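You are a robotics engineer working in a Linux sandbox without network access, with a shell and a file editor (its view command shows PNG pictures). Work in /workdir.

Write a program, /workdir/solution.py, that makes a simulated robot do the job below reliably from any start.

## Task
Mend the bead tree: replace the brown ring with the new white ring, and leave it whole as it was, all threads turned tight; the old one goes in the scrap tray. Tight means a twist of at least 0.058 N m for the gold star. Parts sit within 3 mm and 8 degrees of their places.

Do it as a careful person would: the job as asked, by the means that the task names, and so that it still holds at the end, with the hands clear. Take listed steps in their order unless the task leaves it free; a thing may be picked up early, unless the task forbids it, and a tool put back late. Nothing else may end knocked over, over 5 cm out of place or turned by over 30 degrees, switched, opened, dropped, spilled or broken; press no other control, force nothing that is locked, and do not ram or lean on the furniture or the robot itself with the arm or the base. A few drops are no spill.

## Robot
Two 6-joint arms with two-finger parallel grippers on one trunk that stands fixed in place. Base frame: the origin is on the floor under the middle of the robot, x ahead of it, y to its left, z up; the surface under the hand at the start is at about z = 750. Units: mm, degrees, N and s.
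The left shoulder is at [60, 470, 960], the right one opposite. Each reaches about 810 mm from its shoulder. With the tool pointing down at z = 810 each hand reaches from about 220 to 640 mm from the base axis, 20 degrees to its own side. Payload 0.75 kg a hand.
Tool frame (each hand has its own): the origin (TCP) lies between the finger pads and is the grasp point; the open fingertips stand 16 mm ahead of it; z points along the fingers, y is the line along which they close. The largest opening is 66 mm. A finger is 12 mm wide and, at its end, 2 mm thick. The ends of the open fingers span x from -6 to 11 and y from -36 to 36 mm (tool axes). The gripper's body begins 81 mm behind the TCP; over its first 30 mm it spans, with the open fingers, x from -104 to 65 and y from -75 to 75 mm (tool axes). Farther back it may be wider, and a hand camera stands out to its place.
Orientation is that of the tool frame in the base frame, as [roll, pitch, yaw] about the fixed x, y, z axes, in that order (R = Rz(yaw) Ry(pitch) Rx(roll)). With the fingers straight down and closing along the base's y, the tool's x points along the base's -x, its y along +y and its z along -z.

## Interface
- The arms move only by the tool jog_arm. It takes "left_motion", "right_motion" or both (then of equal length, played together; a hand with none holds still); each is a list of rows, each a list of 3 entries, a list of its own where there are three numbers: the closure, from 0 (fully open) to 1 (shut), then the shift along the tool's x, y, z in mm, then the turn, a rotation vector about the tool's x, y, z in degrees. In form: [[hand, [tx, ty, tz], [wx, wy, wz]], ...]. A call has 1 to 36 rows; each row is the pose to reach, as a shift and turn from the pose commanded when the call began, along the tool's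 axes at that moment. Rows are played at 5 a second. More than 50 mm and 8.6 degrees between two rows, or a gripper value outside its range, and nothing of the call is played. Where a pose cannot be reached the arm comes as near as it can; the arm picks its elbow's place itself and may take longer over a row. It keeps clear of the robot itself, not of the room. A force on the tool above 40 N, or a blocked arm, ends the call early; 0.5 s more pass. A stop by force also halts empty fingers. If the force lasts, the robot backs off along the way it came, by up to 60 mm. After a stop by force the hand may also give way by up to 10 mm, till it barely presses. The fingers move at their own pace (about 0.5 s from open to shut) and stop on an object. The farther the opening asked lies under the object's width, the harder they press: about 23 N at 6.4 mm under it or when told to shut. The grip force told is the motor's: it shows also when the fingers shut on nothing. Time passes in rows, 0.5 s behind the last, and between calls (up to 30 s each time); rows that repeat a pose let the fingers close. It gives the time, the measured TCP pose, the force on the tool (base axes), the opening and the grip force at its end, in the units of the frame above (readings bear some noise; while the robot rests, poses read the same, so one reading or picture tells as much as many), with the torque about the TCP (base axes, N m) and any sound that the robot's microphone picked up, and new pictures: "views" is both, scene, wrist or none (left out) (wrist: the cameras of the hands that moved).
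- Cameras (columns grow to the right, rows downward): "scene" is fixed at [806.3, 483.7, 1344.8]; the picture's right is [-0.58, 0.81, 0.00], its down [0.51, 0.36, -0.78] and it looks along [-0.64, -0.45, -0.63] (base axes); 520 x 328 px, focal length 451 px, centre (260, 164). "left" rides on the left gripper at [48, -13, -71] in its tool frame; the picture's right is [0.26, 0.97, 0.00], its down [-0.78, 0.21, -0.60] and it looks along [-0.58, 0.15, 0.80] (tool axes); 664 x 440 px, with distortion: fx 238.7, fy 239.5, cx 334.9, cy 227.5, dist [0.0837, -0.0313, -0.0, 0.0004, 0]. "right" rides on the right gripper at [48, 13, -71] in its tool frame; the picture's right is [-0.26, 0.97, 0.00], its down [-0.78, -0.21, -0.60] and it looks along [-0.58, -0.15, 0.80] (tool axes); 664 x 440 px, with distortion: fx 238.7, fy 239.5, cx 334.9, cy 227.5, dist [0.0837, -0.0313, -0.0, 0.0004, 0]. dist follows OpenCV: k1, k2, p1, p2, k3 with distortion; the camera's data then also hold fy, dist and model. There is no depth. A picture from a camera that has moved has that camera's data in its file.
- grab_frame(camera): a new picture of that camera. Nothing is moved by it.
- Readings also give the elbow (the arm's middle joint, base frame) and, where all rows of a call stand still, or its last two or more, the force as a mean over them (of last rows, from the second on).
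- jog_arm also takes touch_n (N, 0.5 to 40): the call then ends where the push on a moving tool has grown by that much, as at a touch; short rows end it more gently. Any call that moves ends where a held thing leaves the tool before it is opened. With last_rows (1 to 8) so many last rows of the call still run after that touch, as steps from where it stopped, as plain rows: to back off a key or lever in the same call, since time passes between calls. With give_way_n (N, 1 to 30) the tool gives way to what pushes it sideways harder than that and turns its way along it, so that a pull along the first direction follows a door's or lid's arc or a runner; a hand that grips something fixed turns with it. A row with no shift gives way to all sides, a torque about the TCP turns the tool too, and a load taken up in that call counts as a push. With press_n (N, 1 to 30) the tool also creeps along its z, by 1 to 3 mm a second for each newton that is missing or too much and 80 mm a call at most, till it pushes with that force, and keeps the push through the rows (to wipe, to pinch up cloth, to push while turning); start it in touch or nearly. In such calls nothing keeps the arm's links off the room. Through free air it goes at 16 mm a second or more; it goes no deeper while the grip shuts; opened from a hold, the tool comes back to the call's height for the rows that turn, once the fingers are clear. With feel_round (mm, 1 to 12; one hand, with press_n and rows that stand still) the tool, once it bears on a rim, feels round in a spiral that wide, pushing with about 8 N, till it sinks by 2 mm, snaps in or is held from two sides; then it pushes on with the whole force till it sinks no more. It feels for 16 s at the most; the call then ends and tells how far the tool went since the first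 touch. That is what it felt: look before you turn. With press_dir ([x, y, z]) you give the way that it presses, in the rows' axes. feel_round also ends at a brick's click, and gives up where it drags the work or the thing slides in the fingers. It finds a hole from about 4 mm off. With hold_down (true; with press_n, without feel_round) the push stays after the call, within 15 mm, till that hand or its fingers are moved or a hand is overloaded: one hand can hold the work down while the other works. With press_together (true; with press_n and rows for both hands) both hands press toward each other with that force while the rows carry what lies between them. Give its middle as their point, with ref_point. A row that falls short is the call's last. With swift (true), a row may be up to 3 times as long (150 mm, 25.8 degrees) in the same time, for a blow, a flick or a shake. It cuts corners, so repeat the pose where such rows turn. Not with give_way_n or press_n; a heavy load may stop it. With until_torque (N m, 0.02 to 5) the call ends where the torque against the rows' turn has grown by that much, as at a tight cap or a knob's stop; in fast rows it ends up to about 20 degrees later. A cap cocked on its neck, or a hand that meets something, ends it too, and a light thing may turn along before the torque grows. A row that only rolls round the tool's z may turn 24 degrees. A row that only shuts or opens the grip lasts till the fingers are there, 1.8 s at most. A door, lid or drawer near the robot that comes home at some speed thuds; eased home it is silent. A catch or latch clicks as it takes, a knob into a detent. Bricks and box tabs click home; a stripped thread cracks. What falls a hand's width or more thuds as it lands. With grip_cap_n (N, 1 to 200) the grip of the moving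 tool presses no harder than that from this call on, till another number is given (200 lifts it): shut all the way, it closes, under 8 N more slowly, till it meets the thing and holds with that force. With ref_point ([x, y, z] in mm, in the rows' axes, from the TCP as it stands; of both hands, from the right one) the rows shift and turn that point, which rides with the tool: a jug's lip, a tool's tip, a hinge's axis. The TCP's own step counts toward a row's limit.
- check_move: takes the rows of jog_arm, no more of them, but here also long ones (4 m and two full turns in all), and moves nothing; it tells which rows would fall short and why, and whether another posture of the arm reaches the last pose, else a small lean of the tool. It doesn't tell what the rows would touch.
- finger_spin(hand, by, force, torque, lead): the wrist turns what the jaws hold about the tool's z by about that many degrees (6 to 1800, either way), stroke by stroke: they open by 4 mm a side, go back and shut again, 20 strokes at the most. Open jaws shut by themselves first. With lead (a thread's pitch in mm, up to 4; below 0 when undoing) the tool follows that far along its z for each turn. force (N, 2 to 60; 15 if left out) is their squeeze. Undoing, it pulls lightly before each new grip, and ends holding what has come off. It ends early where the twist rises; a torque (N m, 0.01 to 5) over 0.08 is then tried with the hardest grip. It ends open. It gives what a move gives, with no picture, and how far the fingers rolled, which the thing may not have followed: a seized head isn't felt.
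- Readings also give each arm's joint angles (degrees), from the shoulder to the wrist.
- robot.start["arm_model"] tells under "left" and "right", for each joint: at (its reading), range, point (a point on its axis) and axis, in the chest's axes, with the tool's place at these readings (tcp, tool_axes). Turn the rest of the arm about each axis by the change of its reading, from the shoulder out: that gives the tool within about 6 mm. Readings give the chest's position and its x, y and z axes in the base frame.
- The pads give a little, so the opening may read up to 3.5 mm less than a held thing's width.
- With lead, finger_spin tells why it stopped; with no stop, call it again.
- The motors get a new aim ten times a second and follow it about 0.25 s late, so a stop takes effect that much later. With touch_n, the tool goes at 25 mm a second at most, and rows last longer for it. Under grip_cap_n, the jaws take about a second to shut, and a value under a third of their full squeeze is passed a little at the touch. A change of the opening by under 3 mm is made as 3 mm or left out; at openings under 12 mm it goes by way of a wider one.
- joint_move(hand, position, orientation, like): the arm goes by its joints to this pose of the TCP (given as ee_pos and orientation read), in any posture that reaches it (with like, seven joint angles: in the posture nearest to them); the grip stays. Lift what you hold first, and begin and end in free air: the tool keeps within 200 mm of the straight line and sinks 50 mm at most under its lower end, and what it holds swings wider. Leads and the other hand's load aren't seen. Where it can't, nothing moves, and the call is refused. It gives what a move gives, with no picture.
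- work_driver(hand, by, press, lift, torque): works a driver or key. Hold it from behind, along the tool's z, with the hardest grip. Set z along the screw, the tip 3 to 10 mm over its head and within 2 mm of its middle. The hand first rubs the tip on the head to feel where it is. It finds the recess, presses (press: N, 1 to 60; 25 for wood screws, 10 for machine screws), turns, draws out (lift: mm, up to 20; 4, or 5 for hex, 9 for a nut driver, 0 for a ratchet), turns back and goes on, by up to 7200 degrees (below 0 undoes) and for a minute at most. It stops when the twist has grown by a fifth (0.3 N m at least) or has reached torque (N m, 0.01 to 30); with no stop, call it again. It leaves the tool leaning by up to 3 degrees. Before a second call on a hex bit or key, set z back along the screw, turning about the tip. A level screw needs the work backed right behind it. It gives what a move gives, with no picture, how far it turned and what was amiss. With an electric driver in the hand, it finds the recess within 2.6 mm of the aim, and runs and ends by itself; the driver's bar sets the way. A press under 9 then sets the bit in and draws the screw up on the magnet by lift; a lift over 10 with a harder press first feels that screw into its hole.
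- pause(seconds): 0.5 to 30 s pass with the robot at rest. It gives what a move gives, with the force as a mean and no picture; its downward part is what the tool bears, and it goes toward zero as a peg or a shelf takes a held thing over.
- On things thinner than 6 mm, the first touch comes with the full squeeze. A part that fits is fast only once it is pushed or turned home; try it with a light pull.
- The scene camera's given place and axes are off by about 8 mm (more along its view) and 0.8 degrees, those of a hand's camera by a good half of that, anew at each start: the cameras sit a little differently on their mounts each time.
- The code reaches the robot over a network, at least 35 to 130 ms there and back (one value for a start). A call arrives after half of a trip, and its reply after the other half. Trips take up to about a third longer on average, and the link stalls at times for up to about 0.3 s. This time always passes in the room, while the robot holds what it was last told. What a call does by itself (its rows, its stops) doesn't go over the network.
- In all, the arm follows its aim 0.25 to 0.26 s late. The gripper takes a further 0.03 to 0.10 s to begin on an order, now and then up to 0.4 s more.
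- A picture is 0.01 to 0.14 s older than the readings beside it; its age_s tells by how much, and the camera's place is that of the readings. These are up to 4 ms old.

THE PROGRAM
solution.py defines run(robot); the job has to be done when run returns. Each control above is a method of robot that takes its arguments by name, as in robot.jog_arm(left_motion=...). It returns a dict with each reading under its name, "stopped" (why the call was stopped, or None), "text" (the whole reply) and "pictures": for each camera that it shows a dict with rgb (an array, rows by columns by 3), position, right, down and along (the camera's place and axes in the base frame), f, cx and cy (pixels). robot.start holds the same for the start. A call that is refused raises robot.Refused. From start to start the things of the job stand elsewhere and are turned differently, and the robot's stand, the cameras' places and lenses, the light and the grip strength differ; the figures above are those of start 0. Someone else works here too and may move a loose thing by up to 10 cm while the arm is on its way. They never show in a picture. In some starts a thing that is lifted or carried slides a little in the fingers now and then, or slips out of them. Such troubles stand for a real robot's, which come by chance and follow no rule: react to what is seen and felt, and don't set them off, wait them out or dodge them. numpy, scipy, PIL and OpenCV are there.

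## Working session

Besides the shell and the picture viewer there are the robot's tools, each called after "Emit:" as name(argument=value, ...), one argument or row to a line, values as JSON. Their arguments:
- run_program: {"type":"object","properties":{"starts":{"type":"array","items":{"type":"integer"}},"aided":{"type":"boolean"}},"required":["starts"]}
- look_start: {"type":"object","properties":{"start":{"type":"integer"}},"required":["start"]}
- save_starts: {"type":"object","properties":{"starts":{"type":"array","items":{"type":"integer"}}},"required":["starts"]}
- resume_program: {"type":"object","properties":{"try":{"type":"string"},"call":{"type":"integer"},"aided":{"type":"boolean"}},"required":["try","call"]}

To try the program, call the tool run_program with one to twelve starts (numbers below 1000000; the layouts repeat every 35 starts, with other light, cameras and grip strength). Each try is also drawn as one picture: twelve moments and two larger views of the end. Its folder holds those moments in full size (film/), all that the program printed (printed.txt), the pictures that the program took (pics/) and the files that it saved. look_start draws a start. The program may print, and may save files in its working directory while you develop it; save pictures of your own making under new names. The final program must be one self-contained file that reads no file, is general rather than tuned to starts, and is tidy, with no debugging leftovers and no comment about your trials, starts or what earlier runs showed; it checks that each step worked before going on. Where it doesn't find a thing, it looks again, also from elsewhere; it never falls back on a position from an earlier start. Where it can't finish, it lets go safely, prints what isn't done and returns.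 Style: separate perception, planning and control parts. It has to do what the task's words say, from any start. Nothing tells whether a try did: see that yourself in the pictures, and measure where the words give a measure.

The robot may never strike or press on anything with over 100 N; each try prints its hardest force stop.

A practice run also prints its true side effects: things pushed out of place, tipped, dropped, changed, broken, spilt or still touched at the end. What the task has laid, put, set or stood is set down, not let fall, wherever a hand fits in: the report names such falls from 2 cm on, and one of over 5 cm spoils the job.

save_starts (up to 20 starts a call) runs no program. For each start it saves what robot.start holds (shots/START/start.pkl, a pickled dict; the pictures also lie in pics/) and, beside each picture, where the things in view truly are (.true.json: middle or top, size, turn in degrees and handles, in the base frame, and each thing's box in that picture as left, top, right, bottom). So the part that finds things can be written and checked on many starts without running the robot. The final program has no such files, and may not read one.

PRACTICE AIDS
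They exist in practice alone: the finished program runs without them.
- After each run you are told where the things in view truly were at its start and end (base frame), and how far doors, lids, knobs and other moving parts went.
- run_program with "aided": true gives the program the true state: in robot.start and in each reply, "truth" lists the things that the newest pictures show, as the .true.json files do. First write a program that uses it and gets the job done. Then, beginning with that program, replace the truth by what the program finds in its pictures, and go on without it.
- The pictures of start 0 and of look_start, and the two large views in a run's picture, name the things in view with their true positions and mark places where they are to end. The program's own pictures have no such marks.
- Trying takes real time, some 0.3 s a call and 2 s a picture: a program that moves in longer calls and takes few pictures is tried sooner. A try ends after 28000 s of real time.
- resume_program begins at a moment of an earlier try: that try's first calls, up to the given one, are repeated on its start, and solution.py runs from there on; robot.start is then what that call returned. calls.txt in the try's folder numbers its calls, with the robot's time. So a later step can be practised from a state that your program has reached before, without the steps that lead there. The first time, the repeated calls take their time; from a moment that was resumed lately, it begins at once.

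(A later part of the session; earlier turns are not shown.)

```bash
cd /workdir; ls; wc -l src/*.py; cat src/a_head.py src/b_models.py
```

```text
__pycache__
dev
pics
runs
shots
solution.py
src
start0
tools_truth.py
   84 src/a_head.py
  137 src/b_models.py
  603 src/c_percep.py
  313 src/d_control.py
  125 src/e_plan.py
  591 src/f_job.py
 1853 total
"""Mend the bead tree: swap its brown ring for the new white one.

Units are mm and degrees.  A pose is a 4x4 matrix.  The file has four parts:
models of the things, perception, control of a hand, and the plan of the job.
"""
from copy import copy
from dataclasses import dataclass, field, replace
from functools import partial

import cv2
import numpy as np
from scipy.optimize import least_squares
from scipy.spatial import ConvexHull
from scipy.spatial.transform import Rotation

# ---------------------------------------------------------------------------
# Geometry
# ---------------------------------------------------------------------------

UP = np.array([0.0, 0.0, 1.0])


def pose(rot=None, at=(0, 0, 0)):
    out = np.eye(4)
    out[:3, 3] = at
    if rot is not None:
        out[:3, :3] = rot
    return out


def shift(x=0.0, y=0.0, z=0.0):
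    return pose(at=(x, y, z))


def turn(vector):
    """Rotation matrix of a rotation vector in degrees."""
    return Rotation.from_rotvec(np.array(vector, float), degrees=True).as_matrix()


def turn_of(rot):
    """Rotation vector in degrees of a rotation matrix."""
    return Rotation.from_matrix(rot[:3, :3]).as_rotvec(degrees=True)


def spin(degrees):
    return pose(turn([0, 0, degrees]))


def heading_of(frame):
    """How far a level pose is turned about the vertical."""
    return float(np.degrees(np.arctan2(-frame[0, 1], frame[1, 1])))


def inverse(frame):
    return pose(frame[:3, :3].T, -frame[:3, :3].T @ frame[:3, 3])


def apply(frame, points):
    return np.asarray(points, float) @ frame[:3, :3].T + frame[:3, 3]


def unit(vectors):
    vectors = np.asarray(vectors, float)
    return vectors / np.maximum(np.linalg.norm(vectors, axis=-1, keepdims=True), 1e-9)


def angle_between(a, b):
    return float(np.degrees(np.arccos(np.clip(unit(a) @ unit(b), -1, 1))))


def aligning(a, b):
    """The least rotation that takes direction a to direction b."""
    return turn(unit(np.cross(a, b)) * angle_between(a, b))


def circle(radius, count, z=0.0):
    a = np.arange(count) * 2 * np.pi / count
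    return np.c_[radius * np.cos(a), radius * np.sin(a), np.full(count, z)]


def wrap(degrees, period=360.0):
    return (degrees + period / 2) % period - period / 2


# ---------------------------------------------------------------------------
# Models of the things
# ---------------------------------------------------------------------------

GREY, GREEN, RED, BLUE, GOLD, BROWN, DULL = range(7)
COLOURS = np.array([[100, 100, 100], [25, 100, 55], [150, 35, 45], [45, 75, 160],
                    [170, 140, 50], [95, 78, 58], [60, 50, 30]], np.float32)
VIVID = [GREEN, RED, BLUE, GOLD]
TINTS = COLOURS - COLOURS.mean(axis=1, keepdims=True)


class Hull:
    """A convex solid of one colour, given by its corners."""

    def __init__(self, corners, colour):
        hull = ConvexHull(corners)
        self.colour = colour
        self.middle = np.mean(corners, axis=0)
        self.radius = np.linalg.norm(corners - self.middle, axis=1).max()
        _, first, face = np.unique(hull.equations.round(4) + 0.0, axis=0,
                                   return_index=True, return_inverse=True)
        self.planes = hull.equations[first]
        face = face.ravel()
        ends, sides = [], []
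        for i, (triangle, neighbours) in enumerate(zip(hull.simplices, hull.neighbors)):
            for k, j in enumerate(neighbours):
                if i < j and face[i] != face[j]:
                    ends.append(corners[np.delete(triangle, k)])
                    sides.append((face[i], face[j]))
        self.edges, self.edge_faces = np.array(ends), np.array(sides)


def cylinder(radius, low, high, colour, sides=32):
    radius /= np.cos(np.pi / sides) ** (2 / 3)
    return Hull(np.vstack([circle(radius, sides, low), circle(radius, sides, high)]), colour)


@dataclass(eq=False)
class Shape:
    """A rigid thing made of equal balls and convex solids."""
    name: str
    hulls: list
    balls: np.ndarray = field(default_factory=lambda: np.zeros((0, 3)))
    ball_radius: float = 0.0
    ball_colour: int = GREY
    width: float = 0.0          # what the jaws close on
    period: float = 360.0       # it looks the same after this turn about its axis


RING_HEIGHT = 9.0
BEAD_RADIUS = 4.2


def bead_ring(name, beads, bead_circle, colour):
    """A ring about its middle: beads round a gold disc whose wall looks dark."""
    top, disc = RING_HEIGHT / 2, bead_circle - 3.33
    hulls = [cylinder(disc, top - 0.1, top, GOLD), cylinder(disc - 0.1, -top, top - 0.1, DULL, 16)]
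    return Shape(name, hulls, circle(bead_circle, beads), BEAD_RADIUS, colour,
                 2 * bead_circle + 7, 360 / beads)


BASE_RING = bead_ring("large green ring", 17, 24.93, GREEN)
BROWN_RING = bead_ring("brown ring", 14, 20.93, BROWN)
WHITE_RING = bead_ring("white ring", 14, 20.93, GREY)
RED_RING = bead_ring("red ring", 11, 16.93, RED)
BLUE_RING = bead_ring("blue ring", 8, 12.9, BLUE)
TOP_RING = bead_ring("small green ring", 5, 9.16, GREEN)


def covered(ring):
    """A ring as it looks under another part, with its disc in the dark."""
    return replace(ring, hulls=ring.hulls[1:2])


def gold_star():
    """The star about the middle of its foot: a domed hub, and a plate in the x-z plane."""
    def point(radius, degrees):
        return [radius * np.sin(np.radians(degrees)), 18.7 + radius * np.cos(np.radians(degrees))]

    dome = [circle(6.5 * np.cos(a), 24, 8.3 + 5.8 * np.sin(a)) for a in np.radians([0, 20, 40, 60])]
    hulls = [Hull(np.vstack([circle(6.5, 24)] + dome), GOLD)]
    for a in range(0, 360, 72):
        kite = [point(-1.0, a), point(8.2, a - 36), point(14.6, a), point(8.2, a + 36)]
        hulls.append(Hull(np.array([[x, y, z] for x, z in kite for y in (-2.7, 2.7)]), GOLD))
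    return Shape("gold star", hulls, width=6.0, period=180.0)


STAR = gold_star()

# Heights on the tree, from the middle of its lowest ring.
TABLE_LEVEL = -38.5
STAR_SEAT = 40.5
ROD_TOP = 47.5
STAR_FREE = 44.9        # where the star's foot rests when its thread has run out
PITCH = 0.7

ROD = Shape("rod", [cylinder(1.7, 4.5, ROD_TOP - 7, GOLD, 12),
                    Hull(np.vstack([circle(1.9, 12, ROD_TOP - 7), circle(1.9, 12, ROD_TOP - 1),
                                    circle(1.2, 12, ROD_TOP)]), GOLD)])

PLINTH_SIZE = np.array([130.0, 46.0])
PLINTH_TOP = np.array([[x, y, -RING_HEIGHT / 2] for x in np.linspace(-0.5, 0.5, 14) * PLINTH_SIZE[0]
                       for y in np.linspace(-0.5, 0.5, 6) * PLINTH_SIZE[1]])
TREE_BULK = Shape("tree with a margin", [
    Hull(np.array([[x * (PLINTH_SIZE[0] / 2 + 8), y * (PLINTH_SIZE[1] / 2 + 8), z]
                   for x in (-1, 1) for y in (-1, 1) for z in (TABLE_LEVEL, 0)]), GREY),
    Hull(np.vstack([circle(38, 16), circle(20, 16, STAR_SEAT + 38)]), GREY)])

TRAY_SIZE, TRAY_FLOOR, TRAY_RIM = np.array([110.0, 90.0]), 4.0, 20.0


def scrap_tray():
    """The tray's outside, about the middle of its floor."""
    corners = circle(8.0, 24) @ turn([0, 0, 7.5])
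    rim = corners + np.sign(corners) * [*(TRAY_SIZE / 2 - 8), 0]
    return Shape("scrap tray", [Hull(np.vstack([rim + TRAY_RIM * UP, 0.92 * rim]) - TRAY_FLOOR * UP, RED)])


TRAY = scrap_tray()

# The end of the finger on the +y side, in the tool frame, with the jaws shut.
TIP_Z = 17.0
TIP_X = 4.0
FINGER_END = np.array([[5.05, 0, 0.07], [-5.0, 0, -0.07], [4.9, 1.84, 0.07], [-5.0, 1.84, -0.07],
                       [8.8, 1.88, -19.9], [-11.95, 1.88, -20.15], [8.8, 10.5, -19.9],
                       [-11.95, 10.5, -20.15]]) + [TIP_X, 0, TIP_Z]


def finger(side, length):
    tip, root = FINGER_END[:4], FINGER_END[4:]
    corners = np.vstack([tip, tip + (root - tip) * length / 20]) * [1, side, 1]
    return Shape("finger", [Hull(corners, GREY)])


FINGERS = {side: finger(side, 45.0) for side in (1, -1)}
```

```bash
cd /workdir; cat src/c_percep.py
```

```text
# ---------------------------------------------------------------------------
# Perception
# ---------------------------------------------------------------------------

def sample(image, pixels):
    pixels = np.asarray(pixels, np.float32)
    return cv2.remap(image, pixels[..., 0], pixels[..., 1], cv2.INTER_LINEAR,
                     borderMode=cv2.BORDER_REPLICATE)


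def colour_maps(rgb):
    """How much each pixel is green, red, blue and gold (0 to 1), along a last axis."""
    hue, saturation, value = cv2.split(cv2.cvtColor(rgb / 255, cv2.COLOR_RGB2HSV))
    vivid = np.clip((saturation - 0.15) / 0.15, 0, 1) * np.clip((saturation * value - 0.04) / 0.06, 0, 1)
    return np.stack([vivid * np.clip((width - abs(wrap(hue - middle))) / 8, 0, 1)
                     for middle, width in ((143, 42), (354, 24), (224, 30), (47, 17))], axis=-1)


class View:
    """A picture with the table balanced to one grey, its lens, and its camera's pose."""

    TABLE_GREY = 150.0

    def __init__(self, picture, camera=None, fingers=()):
        self.focal = np.array([picture["f"], picture.get("fy", picture["f"])])
        self.centre = np.array([picture["cx"], picture["cy"]])
        self.distortion = np.array(picture.get("dist", np.zeros(5)), float)
        if camera is None:
            axes = np.array([picture["right"], picture["down"], picture["along"]]).T
            camera = pose(Rotation.from_matrix(axes).as_matrix(), picture["position"])
        self.camera = camera
        self.fingers = list(fingers)
        rgb = picture["rgb"].astype(np.float32)
        coarse = rgb[::4, ::4].reshape(-1, 3)
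        light = coarse.min(axis=1)
        table = np.median(coarse[light > 0.75 * np.percentile(light, 90)], axis=0)
        self.rgb = rgb * (self.TABLE_GREY / table)
        self.grey = self.rgb.mean(axis=2)
        self.tint = cv2.GaussianBlur(self.rgb - self.grey[..., None], (0, 0), 0.6)
        self.colours = colour_maps(cv2.GaussianBlur(self.rgb, (0, 0), 0.6))
        self.size = np.array(self.grey.shape[::-1])

    @property
    def eye(self):
        return self.camera[:3, 3]

    def project(self, points):
        local = apply(inverse(self.camera), points)
        flat = local[..., :2] / np.maximum(local[..., 2:], 1e-3)
        r2 = np.minimum((flat ** 2).sum(axis=-1, keepdims=True), 2.6)
        k1, k2, p1, p2, k3 = self.distortion
        skew = 2 * flat * (flat @ [p2, p1])[..., None] + r2 * [p2, p1]
        return (flat * (1 + r2 * (k1 + r2 * (k2 + r2 * k3))) + skew) * self.focal + self.centre

    def rays(self, pixels):
        flat = cv2.undistortPoints(((pixels - self.centre) / self.focal).reshape(-1, 1, 2),
                                   np.eye(3), self.distortion).reshape(-1, 2)
        return unit(np.c_[flat, np.ones(len(flat))]) @ self.camera[:3, :3].T

    def inside(self, pixels, margin=0):
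        return ((pixels >= margin) & (pixels <= self.size - 1 - margin)).all(axis=-1)

    def on_level(self, pixels, height):
        """Where the rays of these pixels meet a level plane."""
        rays = self.rays(np.asarray(pixels, float))
        return self.eye + rays * ((height - self.eye[2]) / np.minimum(rays[:, 2:], -1e-3))

    def pixels_per_mm(self, point):
        return self.focal[0] / apply(inverse(self.camera), point)[2]


def cast(bodies, eye, rays):
    """Depth, colour and number of the first solid that each ray meets among (shape, pose)s."""
    depth = np.full(len(rays), np.inf)
    colour = np.full(len(rays), GREY)
    solid = np.full(len(rays), -1)

    def record(which, distance, number, hue):
        nearer = distance < depth[which]
        which = which[nearer]
        depth[which], colour[which] = distance[nearer], hue
        solid[which] = np.broadcast_to(number, nearer.shape)[nearer]

    for index, (shape, frame) in enumerate(bodies):
        origin, along = apply(inverse(frame), eye), rays @ frame[:3, :3]
        if len(shape.balls):
            to_balls = shape.balls - origin
            reach = along @ to_balls.T
            chord = shape.ball_radius ** 2 - (to_balls ** 2).sum(axis=1) + reach ** 2
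            hits = np.where(chord > 0, reach - np.sqrt(np.maximum(chord, 0)), np.inf)
            record(np.arange(len(rays)), hits.min(axis=1), 100 * index + hits.argmin(axis=1),
                   shape.ball_colour)
        for k, hull in enumerate(shape.hulls):
            to_hull = hull.middle - origin
            which = np.flatnonzero(to_hull @ to_hull - (along @ to_hull) ** 2 < hull.radius ** 2)
            slope = along[which] @ hull.planes[:, :3].T
            crossing = -(hull.planes[:, :3] @ origin + hull.planes[:, 3]) / (slope + 1e-12)
            enter = np.where(slope < 0, crossing, -np.inf).max(axis=1)
            leave = np.where(slope >= 0, crossing, np.inf).min(axis=1)
            record(which, np.where((enter < leave) & (enter > 0), enter, np.inf),
                   100 * index + 50 + k, hull.colour)
    return depth, colour, solid


def outline(shape, frame, eye, spacing=1.2):
    """Points on the outlines of a shape's solids, their outward directions and solid numbers."""
    origin = apply(inverse(frame), eye)
    points, outward, solid = [], [], []
    if len(shape.balls):
        sight = unit(shape.balls - origin)
        across = unit(np.cross(sight, [0.6, 0.8, 0.01]))
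        ring = circle(1.0, int(2 * np.pi * shape.ball_radius / spacing))
        out = ring[:, :1, None] * across + ring[:, 1:2, None] * np.cross(sight, across)
        points.append((shape.balls + out * shape.ball_radius).reshape(-1, 3))
        outward.append(out.reshape(-1, 3))
        solid.append(np.tile(np.arange(len(shape.balls)), len(ring)))
    for k, hull in enumerate(shape.hulls):
        facing = hull.planes[:, :3] @ origin + hull.planes[:, 3] > 0
        edges = hull.edges[facing[hull.edge_faces[:, 0]] != facing[hull.edge_faces[:, 1]]]
        span = edges[:, 1] - edges[:, 0]
        counts = (np.linalg.norm(span, axis=1) / spacing + 0.7).astype(int)
        if not counts.sum():
            continue
        which = np.repeat(np.arange(len(edges)), counts)
        part = np.concatenate([(np.arange(n) + 0.5) / n for n in counts if n])
        on_edge = edges[which, 0] + span[which] * part[:, None]
        out = unit(np.cross(span[which], on_edge - origin))
        points.append(on_edge)
        outward.append(out * np.sign(((on_edge - hull.middle) * out).sum(axis=1))[:, None])
        solid.append(np.full(len(on_edge), 50 + k))
    return apply(frame, np.vstack(points)), np.vstack(outward) @ frame[:3, :3].T, np.concatenate(solid)


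def image_normals(view, points, outward):
    """Pixels of outline points and the outline's unit normals there."""
    pixels = view.project(points)
    tangent = view.project(points + 0.05 * np.cross(outward, unit(points - view.eye))) - pixels
    normals = unit(tangent[:, ::-1] * [1, -1])
    sense = ((view.project(points + 0.05 * outward) - pixels) * normals).sum(axis=1)
    return pixels, normals * np.sign(sense)[:, None]


def falling_edges(profiles, steps):
    """Place and strength of the steepest fall in each row, sampled at half pixels."""
    fall = profiles[:, :-4] - profiles[:, 4:]
    steps = steps[2:-2]
    peak = np.clip((fall * (1 - 0.4 * (steps / steps[-1]) ** 2)).argmax(axis=1), 1, len(steps) - 2)
    before, at, after = (fall[np.arange(len(fall)), peak + k] for k in (-1, 0, 1))
    nudge = np.clip(0.5 * (before - after) / np.minimum(before - 2 * at + after, -1e-6), -1, 1)
    return steps[peak] + 0.5 * nudge, at


@dataclass
class Edges:
    """Visible outline points of some bodies and how far off each is seen in the picture."""
    points: np.ndarray
    normals: np.ndarray
    body: np.ndarray
    offset: np.ndarray
    found: np.ndarray

    def match(self, body=None, within=0.8):
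        """Share of the expected outline that the picture confirms."""
        chosen = np.ones(len(self.body), bool) if body is None else self.body == body
        return float((self.found & (abs(self.offset) < within))[chosen].sum() / max(chosen.sum(), 12))


def seek_edges(view, bodies, others, reach):
    """Look for the colour edges of bodies within reach pixels; others only hide or back them."""
    parts = [outline(shape, frame, view.eye) for shape, frame in bodies]
    points, outward = (np.vstack([part[k] for part in parts]) for k in (0, 1))
    solid = np.concatenate([100 * i + part[2] for i, part in enumerate(parts)])
    pixels, normals = image_normals(view, points, outward)
    scene = list(bodies) + list(others) + view.fingers
    _, front, first = cast(scene, view.eye, view.rays(pixels - 1.2 * normals))
    depth, back, _ = cast(scene, view.eye, view.rays(pixels + 1.2 * normals))
    contrast = TINTS[front] - TINTS[back]
    keep = ((first == solid) & (depth > np.linalg.norm(points - view.eye, axis=1) - 1.5)
            & (np.linalg.norm(contrast, axis=1) > 40) & view.inside(pixels, 4))
    points, pixels, normals, contrast = points[keep], pixels[keep], normals[keep], contrast[keep]
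    if not keep.any():
        return Edges(points, normals, solid[keep], np.zeros(0), np.zeros(0, bool))
    steps = np.arange(-reach - 1, reach + 1.01, 0.5)
    tints = sample(view.tint, pixels[:, None] + steps[:, None] * normals[:, None])
    profiles = (tints * contrast[:, None]).sum(axis=2) / (contrast ** 2).sum(axis=1)[:, None]
    offset, strength = falling_edges(profiles, steps)
    return Edges(points, normals, solid[keep] // 100, offset, strength > 0.12)


@dataclass
class Fit:
    """Pose of a group of parts, the parts as (shape, pose in the group), and the evidence."""
    frame: np.ndarray
    parts: list
    edges: Edges

    @property
    def at(self):
        return self.frame[:3, 3]

    @property
    def axis(self):
        return self.frame[:3, 2]

    @property
    def bodies(self):
        return [(shape, self.frame @ place) for shape, place in self.parts]

    @property
    def match(self):
        return self.edges.match()


def refine(view, frame, parts, others=(), spread=(8, 8, 8, 4, 4, 30), play=0.0, reaches=(4, 3, 2, 1.5, 1.5)):
    """Fit a group's pose, and each part's place in it, to the colour edges in a view.

    spread is how far the pose may plausibly be from the given one, in the group's own axes;
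    play is the same for each part's x, y, z and spin.
    """
    start, parts, count = frame, list(parts), len(parts)
    slack = np.r_[spread, np.broadcast_to(play, (count, 4)).ravel()]
    stiffness = 1 / np.maximum(slack, 1e-3) ** 2
    own = np.zeros(4 * count)
    for reach in reaches:
        edges = seek_edges(view, [(shape, frame @ place) for shape, place in parts], others, reach)
        points, normals, body, offset = (a[edges.found] for a in (
            edges.points, edges.normals, edges.body, edges.offset))
        if len(points) < 8:
            break
        axes, pixels = frame[:3, :3].T, view.project(points)
        pull = np.stack([((view.project(points + 0.01 * a) - pixels) * normals).sum(axis=1)
                         for a in axes], axis=1) / 0.01
        twist = np.radians(np.cross(apply(inverse(frame), points), pull))
        each = (body[:, None] == np.arange(count))[..., None] * np.c_[pull, twist[:, 2]][:, None]
        jacobian = np.c_[pull, twist, each.reshape(len(points), -1)]
        moved = inverse(start) @ frame
        drift, step = np.r_[moved[:3, 3], turn_of(moved), own], np.zeros(len(slack))
        for scale in (reach, reach / 2, reach / 3, reach / 4, reach / 4):
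            weight = 4 / (1 + ((jacobian @ step - offset) / scale) ** 2)
            step = np.linalg.solve(jacobian.T @ (jacobian * weight[:, None]) + np.diag(stiffness),
                                   jacobian.T @ (weight * offset) - stiffness * drift)
        frame = frame @ pose(turn(step[3:6]), step[:3])
        parts = [(shape, shift(x, y, z) @ place @ spin(a))
                 for (shape, place), (x, y, z, a) in zip(parts, step[6:].reshape(-1, 4))]
        own += step[6:]
    return Fit(frame, parts, seek_edges(view, [(s, frame @ p) for s, p in parts], others, 1.5))


def slide(view, frame, parts, others=(), reach=15.0, depths=(0,)):
    """Shift a group by up to reach mm across the view to where its colours match best.

    Returns the pose and the share of its colours that is seen there.
    """
    best, sight = (-np.inf, frame, 0.0), unit(frame[:3, 3] - view.eye)
    for depth in depths:
        trial = shift(*(depth * sight)) @ frame
        bodies = [(shape, trial @ place) for shape, place in parts]
        rim = view.project(np.vstack([outline(s, f, view.eye, 3.0)[0] for s, f in bodies]))
        low, high = np.floor(rim.min(axis=0)) - 5, np.ceil(rim.max(axis=0)) + 5
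        if (high - low).max() > 400 or not view.inside(rim).any():
            continue
        grid = np.stack(np.meshgrid(np.arange(low[0], high[0]), np.arange(low[1], high[1])), axis=-1)
        _, colour, solid = cast(bodies + list(others) + view.fingers, view.eye, view.rays(grid))
        own = (solid >= 0) & (solid < 100 * len(bodies))
        template = np.where(colour[:, None] == VIVID, 1.0, -0.5)
        template[solid < 0, VIVID.index(RED)] = 0
        template *= np.where(own, ~np.isin(colour, (BROWN, DULL)), solid < 0)[:, None]
        template = template.reshape(*grid.shape[:2], 4).astype(np.float32)
        margin = int(reach * view.pixels_per_mm(trial[:3, 3])) + 1
        window = np.stack(np.meshgrid(np.arange(low[0] - margin, high[0] + margin),
                                      np.arange(low[1] - margin, high[1] + margin)), axis=-1)
        seen = sample(view.colours, window) * view.inside(window)[..., None].astype(np.float32)
        scores, area = cv2.matchTemplate(seen, template, cv2.TM_CCORR), (template > 0).sum()
        row, column = np.unravel_index(scores.argmax(), scores.shape)
        if scores.max() - 0.4 * area > best[0]:
            middle = trial[:3, 3] + trial[:3, 2] * np.mean([place[2, 3] for _, place in parts])
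            ray = view.rays(view.project(middle) + [column - margin, row - margin])[0]
            step = view.eye + ray * np.linalg.norm(middle - view.eye) - middle
            best = (scores.max() - 0.4 * area, shift(*step) @ trial, scores.max() / max(area, 30))
    return best[1:]


def best_spins(view, frame, parts, others=()):
    """Spin each part of a group about its axis to where its outline matches best."""
    def spun(share):
        return [(shape, place @ spin(share * shape.period)) for shape, place in parts]

    shares = np.arange(8) / 8
    scores = []
    for share in shares:
        edges = seek_edges(view, [(s, frame @ p) for s, p in spun(share)], others, 3)
        scores.append([edges.match(k, 1.0) + edges.match(k, 2.0) for k in range(len(parts))])
    return [spun(shares[best])[k] for k, best in enumerate(np.argmax(scores, axis=0))]


def nominal_mount(side):
    """The hand camera's pose in the tool frame, by design."""
    s = 1 if side == "left" else -1
    axes = np.array([[0.2555 * s, 0.9668, 0], [-0.7763, 0.2052 * s, -0.5962], [-0.5764, 0.1523 * s, 0.8029]])
< truncated lines 300-304 >
...ide, shape in FINGERS.items()]


def find_mount(pictures, side):
    """The camera's true pose in the tool frame from (picture, opening)s that show the fingertips.

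    Returns it with the share of the fingers' outline that was confirmed.
    """
    nominal = nominal_mount(side)
    views = [View(picture, nominal) for picture, _ in pictures]

    def mount(x):
        return pose(turn(x[3:]) @ nominal[:3, :3], nominal[:3, 3] + x[:3])

    def tips(view, opening):
        parts = [outline(shape, frame, view.eye, 0.8) for shape, frame in finger_bodies(np.eye(4), opening)]
        points, outward = (np.vstack([part[k] for part in parts]) for k in (0, 1))
        return points[points[:, 2] > TIP_Z - 20], outward[points[:, 2] > TIP_Z - 20]

    grid = np.stack(np.meshgrid(*[np.arange(-15, 15.1, 1.5)] * 3), axis=-1).reshape(-1, 3)
    scores = np.zeros(len(grid))
    for view, (_, opening) in zip(views, pictures):
        points, outward = (a[::3] for a in tips(view, opening))
        _, normals = image_normals(view, points, outward)
        pixels = view.project(points - grid[:, None])
        soft = np.minimum(cv2.GaussianBlur(view.grey, (0, 0), 1.5), 100)
        scores += (sample(soft, pixels + 3 * normals) - sample(soft, pixels - 3 * normals)).mean(axis=1)
    x = np.r_[grid[scores.argmax()], 0, 0, 0]
    for reach in (5, 3, 2):
        seen, expected = [], 0
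        for view, (_, opening) in zip(views, pictures):
            view.camera = mount(x)
            points, outward = tips(view, opening)
            pixels, normals = image_normals(view, points, outward)
            steps = np.arange(-reach - 1, reach + 1.01, 0.5)
            offset, strength = falling_edges(
                -sample(view.grey, pixels[:, None] + steps[:, None] * normals[:, None]), steps)
            clear = strength > 12
            seen.append((points[clear], (pixels + offset[:, None] * normals)[clear], normals[clear]))
            expected += len(points)

        def misfit(x):
            for view in views:
                view.camera = mount(x)
            return np.concatenate([((view.project(points) - pixels) * normals).sum(axis=1)
                                   for view, (points, pixels, normals) in zip(views, seen)] + [x[3:]])

        result = least_squares(misfit, x, loss="soft_l1", f_scale=0.3)
        x = result.x
    return mount(x), float((abs(result.fun) < 0.7).sum() / expected)


class Overhead:
    """A view redrawn as seen from straight above, true to scale for things at one height."""

    CELL = 2.0
    GRID = np.stack(np.meshgrid(np.arange(100.0, 800.0, CELL), np.arange(-500.0, 600.0, CELL),
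                                indexing="ij"), axis=-1)

    def __init__(self, view, height):
        self.points = np.dstack([self.GRID, np.full(self.GRID.shape[:2], height)])
        self.pixels = view.project(self.points)
        local = apply(inverse(view.camera), self.points)
        self.seen = view.inside(self.pixels, 2) & (1.55 * local[..., 2] > np.hypot(local[..., 0], local[..., 1]))
        self.grey = self.redraw(view.grey / view.TABLE_GREY)
        self.colours = dict(zip(VIVID, cv2.split(self.redraw(view.colours))))

    def redraw(self, image):
        drawn = sample(image, self.pixels)
        drawn[~self.seen] = 0
        return drawn

    def mean(self, layer, outer, inner=-1.0):
        """Mean of a layer over the ring between these radii round each cell."""
        steps = np.arange(-(outer // self.CELL), outer // self.CELL + 1) * self.CELL
        radius = np.hypot(*np.meshgrid(steps, steps))
        kernel = ((radius <= outer) & (radius > inner)).astype(np.float32)
        return cv2.filter2D(layer.astype(np.float32), -1, kernel / kernel.sum(), borderType=cv2.BORDER_CONSTANT)

    def peaks(self, scores, least, count=4):
        """The best (score, place)s of a layer, 30 mm apart at least."""
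        scores, found = scores.copy(), []
        while len(found) < count and scores.max() >= least:
            place = self.GRID.reshape(-1, 2)[scores.argmax()]
            found.append((float(scores.max()), place))
            scores[np.linalg.norm(self.GRID - place, axis=2) < 30] = -1
        return found


def spot_rings(view, ring, table):
    """(score, place)s where this ring seems to lie on the table."""
    above = Overhead(view, table + RING_HEIGHT)
    disc, gold = ring.hulls[0].radius, above.colours[GOLD]
    if ring.ball_colour in VIVID:
        beads = 2 * above.mean(above.colours[ring.ball_colour], disc + 7, disc + 1)
    else:
        plain = above.seen * (1 - sum(above.colours[colour] for colour in (GREEN, RED, BLUE)))
        light = above.mean(above.grey, disc + 7, disc + 2) / np.maximum(
            above.mean(np.minimum(above.grey, 1), disc + 20, disc + 12), 0.3)
        beads = above.mean(plain, disc + 7, disc + 1) * (0.5 + 4 * (light - 0.7) * (1 if ring is WHITE_RING else -1))
    spill = above.mean(gold, disc + 14, disc + (9 if ring is BROWN_RING else 4))
    scores = (above.mean(gold, disc - 1) - 3 * spill) * np.clip(beads, 0, 1)
    return above.peaks(cv2.GaussianBlur(scores, (0, 0), 0.7), 0.45)


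def spot_trees(view, parts, table):
    """(score, pose)s where a tree of these parts seems to stand, the best first."""
    above, found = Overhead(view, table - TABLE_LEVEL), []
    green = above.mean(above.colours[GREEN], 30) - above.mean(above.colours[GREEN], 60, 45)
    for _, place in above.peaks(green, 0.04, 6):
        frame, score = slide(view, shift(*place, table - TABLE_LEVEL), parts, reach=35)
        at = view.on_level(view.project(frame[:3, 3]), table - TABLE_LEVEL)[0]
        found.append((score, shift(*at)))
    return sorted((f for f in found if f[0] > 0.3), key=lambda f: -f[0])


def spot_stars(view, table):
    """(score, place)s of small gold things without beads round them."""
    above = Overhead(view, table + 15)
    gold, beads = above.colours[GOLD], sum(above.colours[colour] for colour in (GREEN, RED, BLUE))
    scores = 1.5 * above.mean(gold, 9) - 3 * above.mean(gold, 30, 15) - 3 * above.mean(beads, 18)
    return above.peaks(scores, 0.3)


def spot_tray(view, table):
    """The pose of the red tray's floor (x along its length), or None; it may be partly hidden."""
    above, best = Overhead(view, table + TRAY_RIM - 4), (0.3, None)
    red = above.colours[RED]
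    plain = ((above.grey > 0.5) & (sum(above.colours.values()) < 0.1)).astype(np.float32)
    cells = np.stack(np.meshgrid(*[np.arange(-42, 43) * above.CELL] * 2, indexing="ij"), axis=-1)
    for heading in range(0, 180, 6):
        outside = (abs(cells @ turn([0, 0, heading])[:2, :2]) - TRAY_SIZE / 2).max(axis=-1)
        within = np.clip(0.5 - outside / above.CELL, 0, 1).astype(np.float32)
        border = (1 - within) * (outside < 14)
        scores = (cv2.filter2D(red - 0.7 * plain, -1, within, borderType=cv2.BORDER_CONSTANT)
                  + cv2.filter2D(0.1 * plain - red, -1, border, borderType=cv2.BORDER_CONSTANT)) / within.sum()
        if scores.max() > best[0]:
            place = above.GRID.reshape(-1, 2)[scores.argmax()]
            best = (scores.max(), shift(*place, table + TRAY_FLOOR) @ spin(heading))
    return best[1]


def fit_tray(view, frame, others):
    return refine(view, frame, [(TRAY, np.eye(4))], others, (20, 20, 6, 3, 3, 10), reaches=(24, 16, 10, 6, 4, 2, 1.5))


def lies_in(tray, at):
    """Whether a place is over the tray's floor."""
    return bool((abs(apply(inverse(tray), at)[:2]) < TRAY_SIZE / 2 - 15).all())


class Clearance:
    """How far each place on the table lies from anything that isn't plain table in a view."""

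    def __init__(self, view, table, ignored=()):
        above = Overhead(view, table)
        shade = cv2.GaussianBlur(np.log(view.grey + 10), (0, 0), 1.0)
        slope = np.hypot(cv2.Sobel(shade, -1, 1, 0), cv2.Sobel(shade, -1, 0, 1)) / 8
        tint = np.linalg.norm(view.tint, axis=2) / (view.grey + 10)
        plain = (above.grey > 0.5) & (above.redraw(slope) < 0.045) & (above.redraw(tint) < 0.16)
        if ignored:
            rays = unit(above.points - view.eye).reshape(-1, 3)
            plain |= cast(ignored, view.eye, rays)[2].reshape(plain.shape) >= 0
        marks = cv2.morphologyEx((~plain).astype(np.uint8), cv2.MORPH_CLOSE, np.ones((3, 3)))
        _, labels, stats, _ = cv2.connectedComponentsWithStats(marks)
        free = (marks == 0) | (stats[labels, cv2.CC_STAT_AREA] <= 20)
        _, labels, stats, _ = cv2.connectedComponentsWithStats(free.astype(np.uint8), connectivity=4)
        largest = np.argmax(np.r_[-1, stats[1:, cv2.CC_STAT_AREA]])
        self.map = cv2.distanceTransform((free & (labels == largest)).astype(np.uint8), cv2.DIST_L2, 5) * above.CELL

    def at(self, points):
        cells = np.round((np.asarray(points)[..., :2] - Overhead.GRID[0, 0]) / Overhead.CELL).astype(int)
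        cells = np.clip(cells, 0, np.array(self.map.shape) - 1)
        return self.map[cells[..., 0], cells[..., 1]]


def fit_loose(view, shape, at, reach=12.0):
    """Fit a ring or the star that stands level near a point, at whatever turn.

    The slim star tells little of its distance, so its height is taken as given.
    """
    parts, fits = [(shape, np.eye(4))], []
    for heading in range(0, 180, 30) if shape is STAR else (0,):
        frame, _ = slide(view, shift(*at) @ spin(heading), parts, reach=reach,
                         depths=(0,) if shape is STAR else (-8, 0, 8))
        if shape is STAR:
            frame[:3, 3] = view.on_level(view.project(frame[:3, 3]), at[2])[0]
        elif shape.ball_colour in VIVID:
            frame = frame @ best_spins(view, frame, parts)[0][1]
        fits.append(refine(view, frame, parts, spread=(5, 5, 0.02 if shape is STAR else 5, 2, 2, 20)))
    return max(fits, key=lambda fit: fit.match)


def fit_held(view, shape, frame, others=()):
    """Fit a part in the fingers: near where it was if it matches there, else wherever it has slid."""
    parts = [(shape, np.eye(4))]
    spread = (1.5, 1.5, 0.02, 0.1, 2, 0.1) if shape is STAR else (1.5, 1.5, 1.5, 2, 2, 5)
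    fit = refine(view, frame, parts, others, spread, reaches=(3, 2, 1.5))
    if fit.match > 0.6:
        return fit
    frame, _ = slide(view, frame, parts, others, 10.0, (-4, 0, 4))
    slid = refine(view, frame, parts, others, (4, 4, 4, 10, 10, 15))
    return slid if slid.match > fit.match + 0.1 else fit


class Tree:
    """What is on the rod, from the bottom up, and where the whole stands."""

    def __init__(self):
        self.frame, self.parts = np.eye(4), []
        for ring in (BASE_RING, BROWN_RING, RED_RING, BLUE_RING, TOP_RING):
            self.add(ring)
        self.parts.append((STAR, shift(z=STAR_SEAT)))

    def add(self, shape, heading=0.0):
        """Record a part that has been set on the rod; the star then stands on the end of its thread."""
        height = STAR_FREE if shape is STAR else RING_HEIGHT * len(self.parts)
        self.parts = self.parts + [(shape, shift(z=height) @ spin(heading))]

    @property
    def at(self):
        return self.frame[:3, 3]

    @property
    def top(self):
        return self.parts[-1][0]

    @property
    def top_frame(self):
        return self.frame @ self.parts[-1][1]

    @property
    def star_height(self):
        return self.parts[-1][1][2, 3]

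    @property
    def model(self):
        """The parts as they look, with the rod where it shows."""
        shown = [(covered(shape), place) for shape, place in self.parts[:-1]] + self.parts[-1:]
        return shown if self.top is STAR else shown + [(ROD, np.eye(4))]

    @property
    def bodies(self):
        return [(shape, self.frame @ place) for shape, place in self.model]

    def on_rod(self, height):
        return apply(self.frame, [0, 0, height])

    def survey(self, view, others, reach, tilt):
        """Fit the tree and the places of its parts to a view in which other bodies hide little of it."""
        frame, _ = slide(view, self.frame, self.model, others, reach, (-reach / 2, 0, reach / 2))
        parts = [(shape, shift(z=place[2, 3]) @ pose(place[:3, :3])) for shape, place in self.model]
        play = [(0.3, 0.3, 1.5, 10) if shape is STAR else (0, 0, 0, 0) if shape is ROD else (0.5, 0.5, 0, 10)
                for shape, _ in parts]
        spread = (8, 8, 8, tilt, tilt, 0)
        frame = refine(view, frame, best_spins(view, frame, parts, others), others, spread, (0, 0, 0, 10)).frame
        return refine(view, frame, best_spins(view, frame, parts, others), others, spread, play)

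    def topped_by(self, view, shape):
        """Whether a view shows one more part on the rod than is recorded."""
        taller = copy(self)
        taller.add(shape)
        without, with_it = (tree.survey(view, [], 14.0, 1.5).edges.match(len(tree.parts) - 1) for tree in (self, taller))
        return with_it > max(without, 0.45)

    def track(self, view, others=(), reach=0.0, lifted=0.0):
        """Fit the upright tree as one piece; it may have slid by reach or have been lifted."""
        frames = [self.frame] + [shift(z=lifted) @ self.frame] * bool(lifted)
        frames += [slide(view, frame, self.model, others, reach)[0] for frame in frames if reach]
        play = [(0, 0, 0, 8 if shape is STAR else 0.1) for shape, _ in self.model]
        fits = [refine(view, frame, self.model, others, (4, 4, 1.5, 0, 0, 5), play, (3, 2, 1.5, 1.5))
                for frame in frames]
        if max(fit.match for fit in fits) < 0.55:
            fits += [refine(view, frame, best_spins(view, frame, self.model, others), others,
                            (4, 4, 1.5, 0, 0, 0), (0, 0, 0, 10)) for frame in frames]
        return max(fits, key=lambda fit: fit.match)

    def align_with_plinth(self, view):
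        """Turn the tree's frame so that its x axis lies along the dark plinth."""
        light = cv2.GaussianBlur(np.clip(view.grey / view.TABLE_GREY, 0.6, 0.85), (0, 0), 2)

        def lightness(degrees):
            points = apply(self.frame @ spin(degrees), PLINTH_TOP)
            pixels = view.project(points)
            clear = cast(self.bodies + view.fingers, view.eye, unit(points - view.eye))[2] < 0
            return np.r_[sample(light, pixels[None])[0][clear & view.inside(pixels)], 0.85].mean()

        turned = spin(min(range(-90, 90, 2), key=lightness))
        self.frame = self.frame @ turned
        self.parts = [(shape, inverse(turned) @ place) for shape, place in self.parts]

    def turn_star(self, degrees):
        """Take note that the star was turned clockwise, down its thread."""
        height = np.clip(self.star_height - PITCH * degrees / 360, STAR_SEAT, STAR_FREE)
        self.parts[-1] = STAR, shift(z=height) @ spin(heading_of(self.parts[-1][1]) - degrees)

    def accept(self, fit):
        self.frame = fit.frame
        self.parts = [(shape, shift(z=old[2, 3] - new[2, 3]) @ new)
                      for (shape, old), (_, new) in zip(self.parts, fit.parts)]
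```

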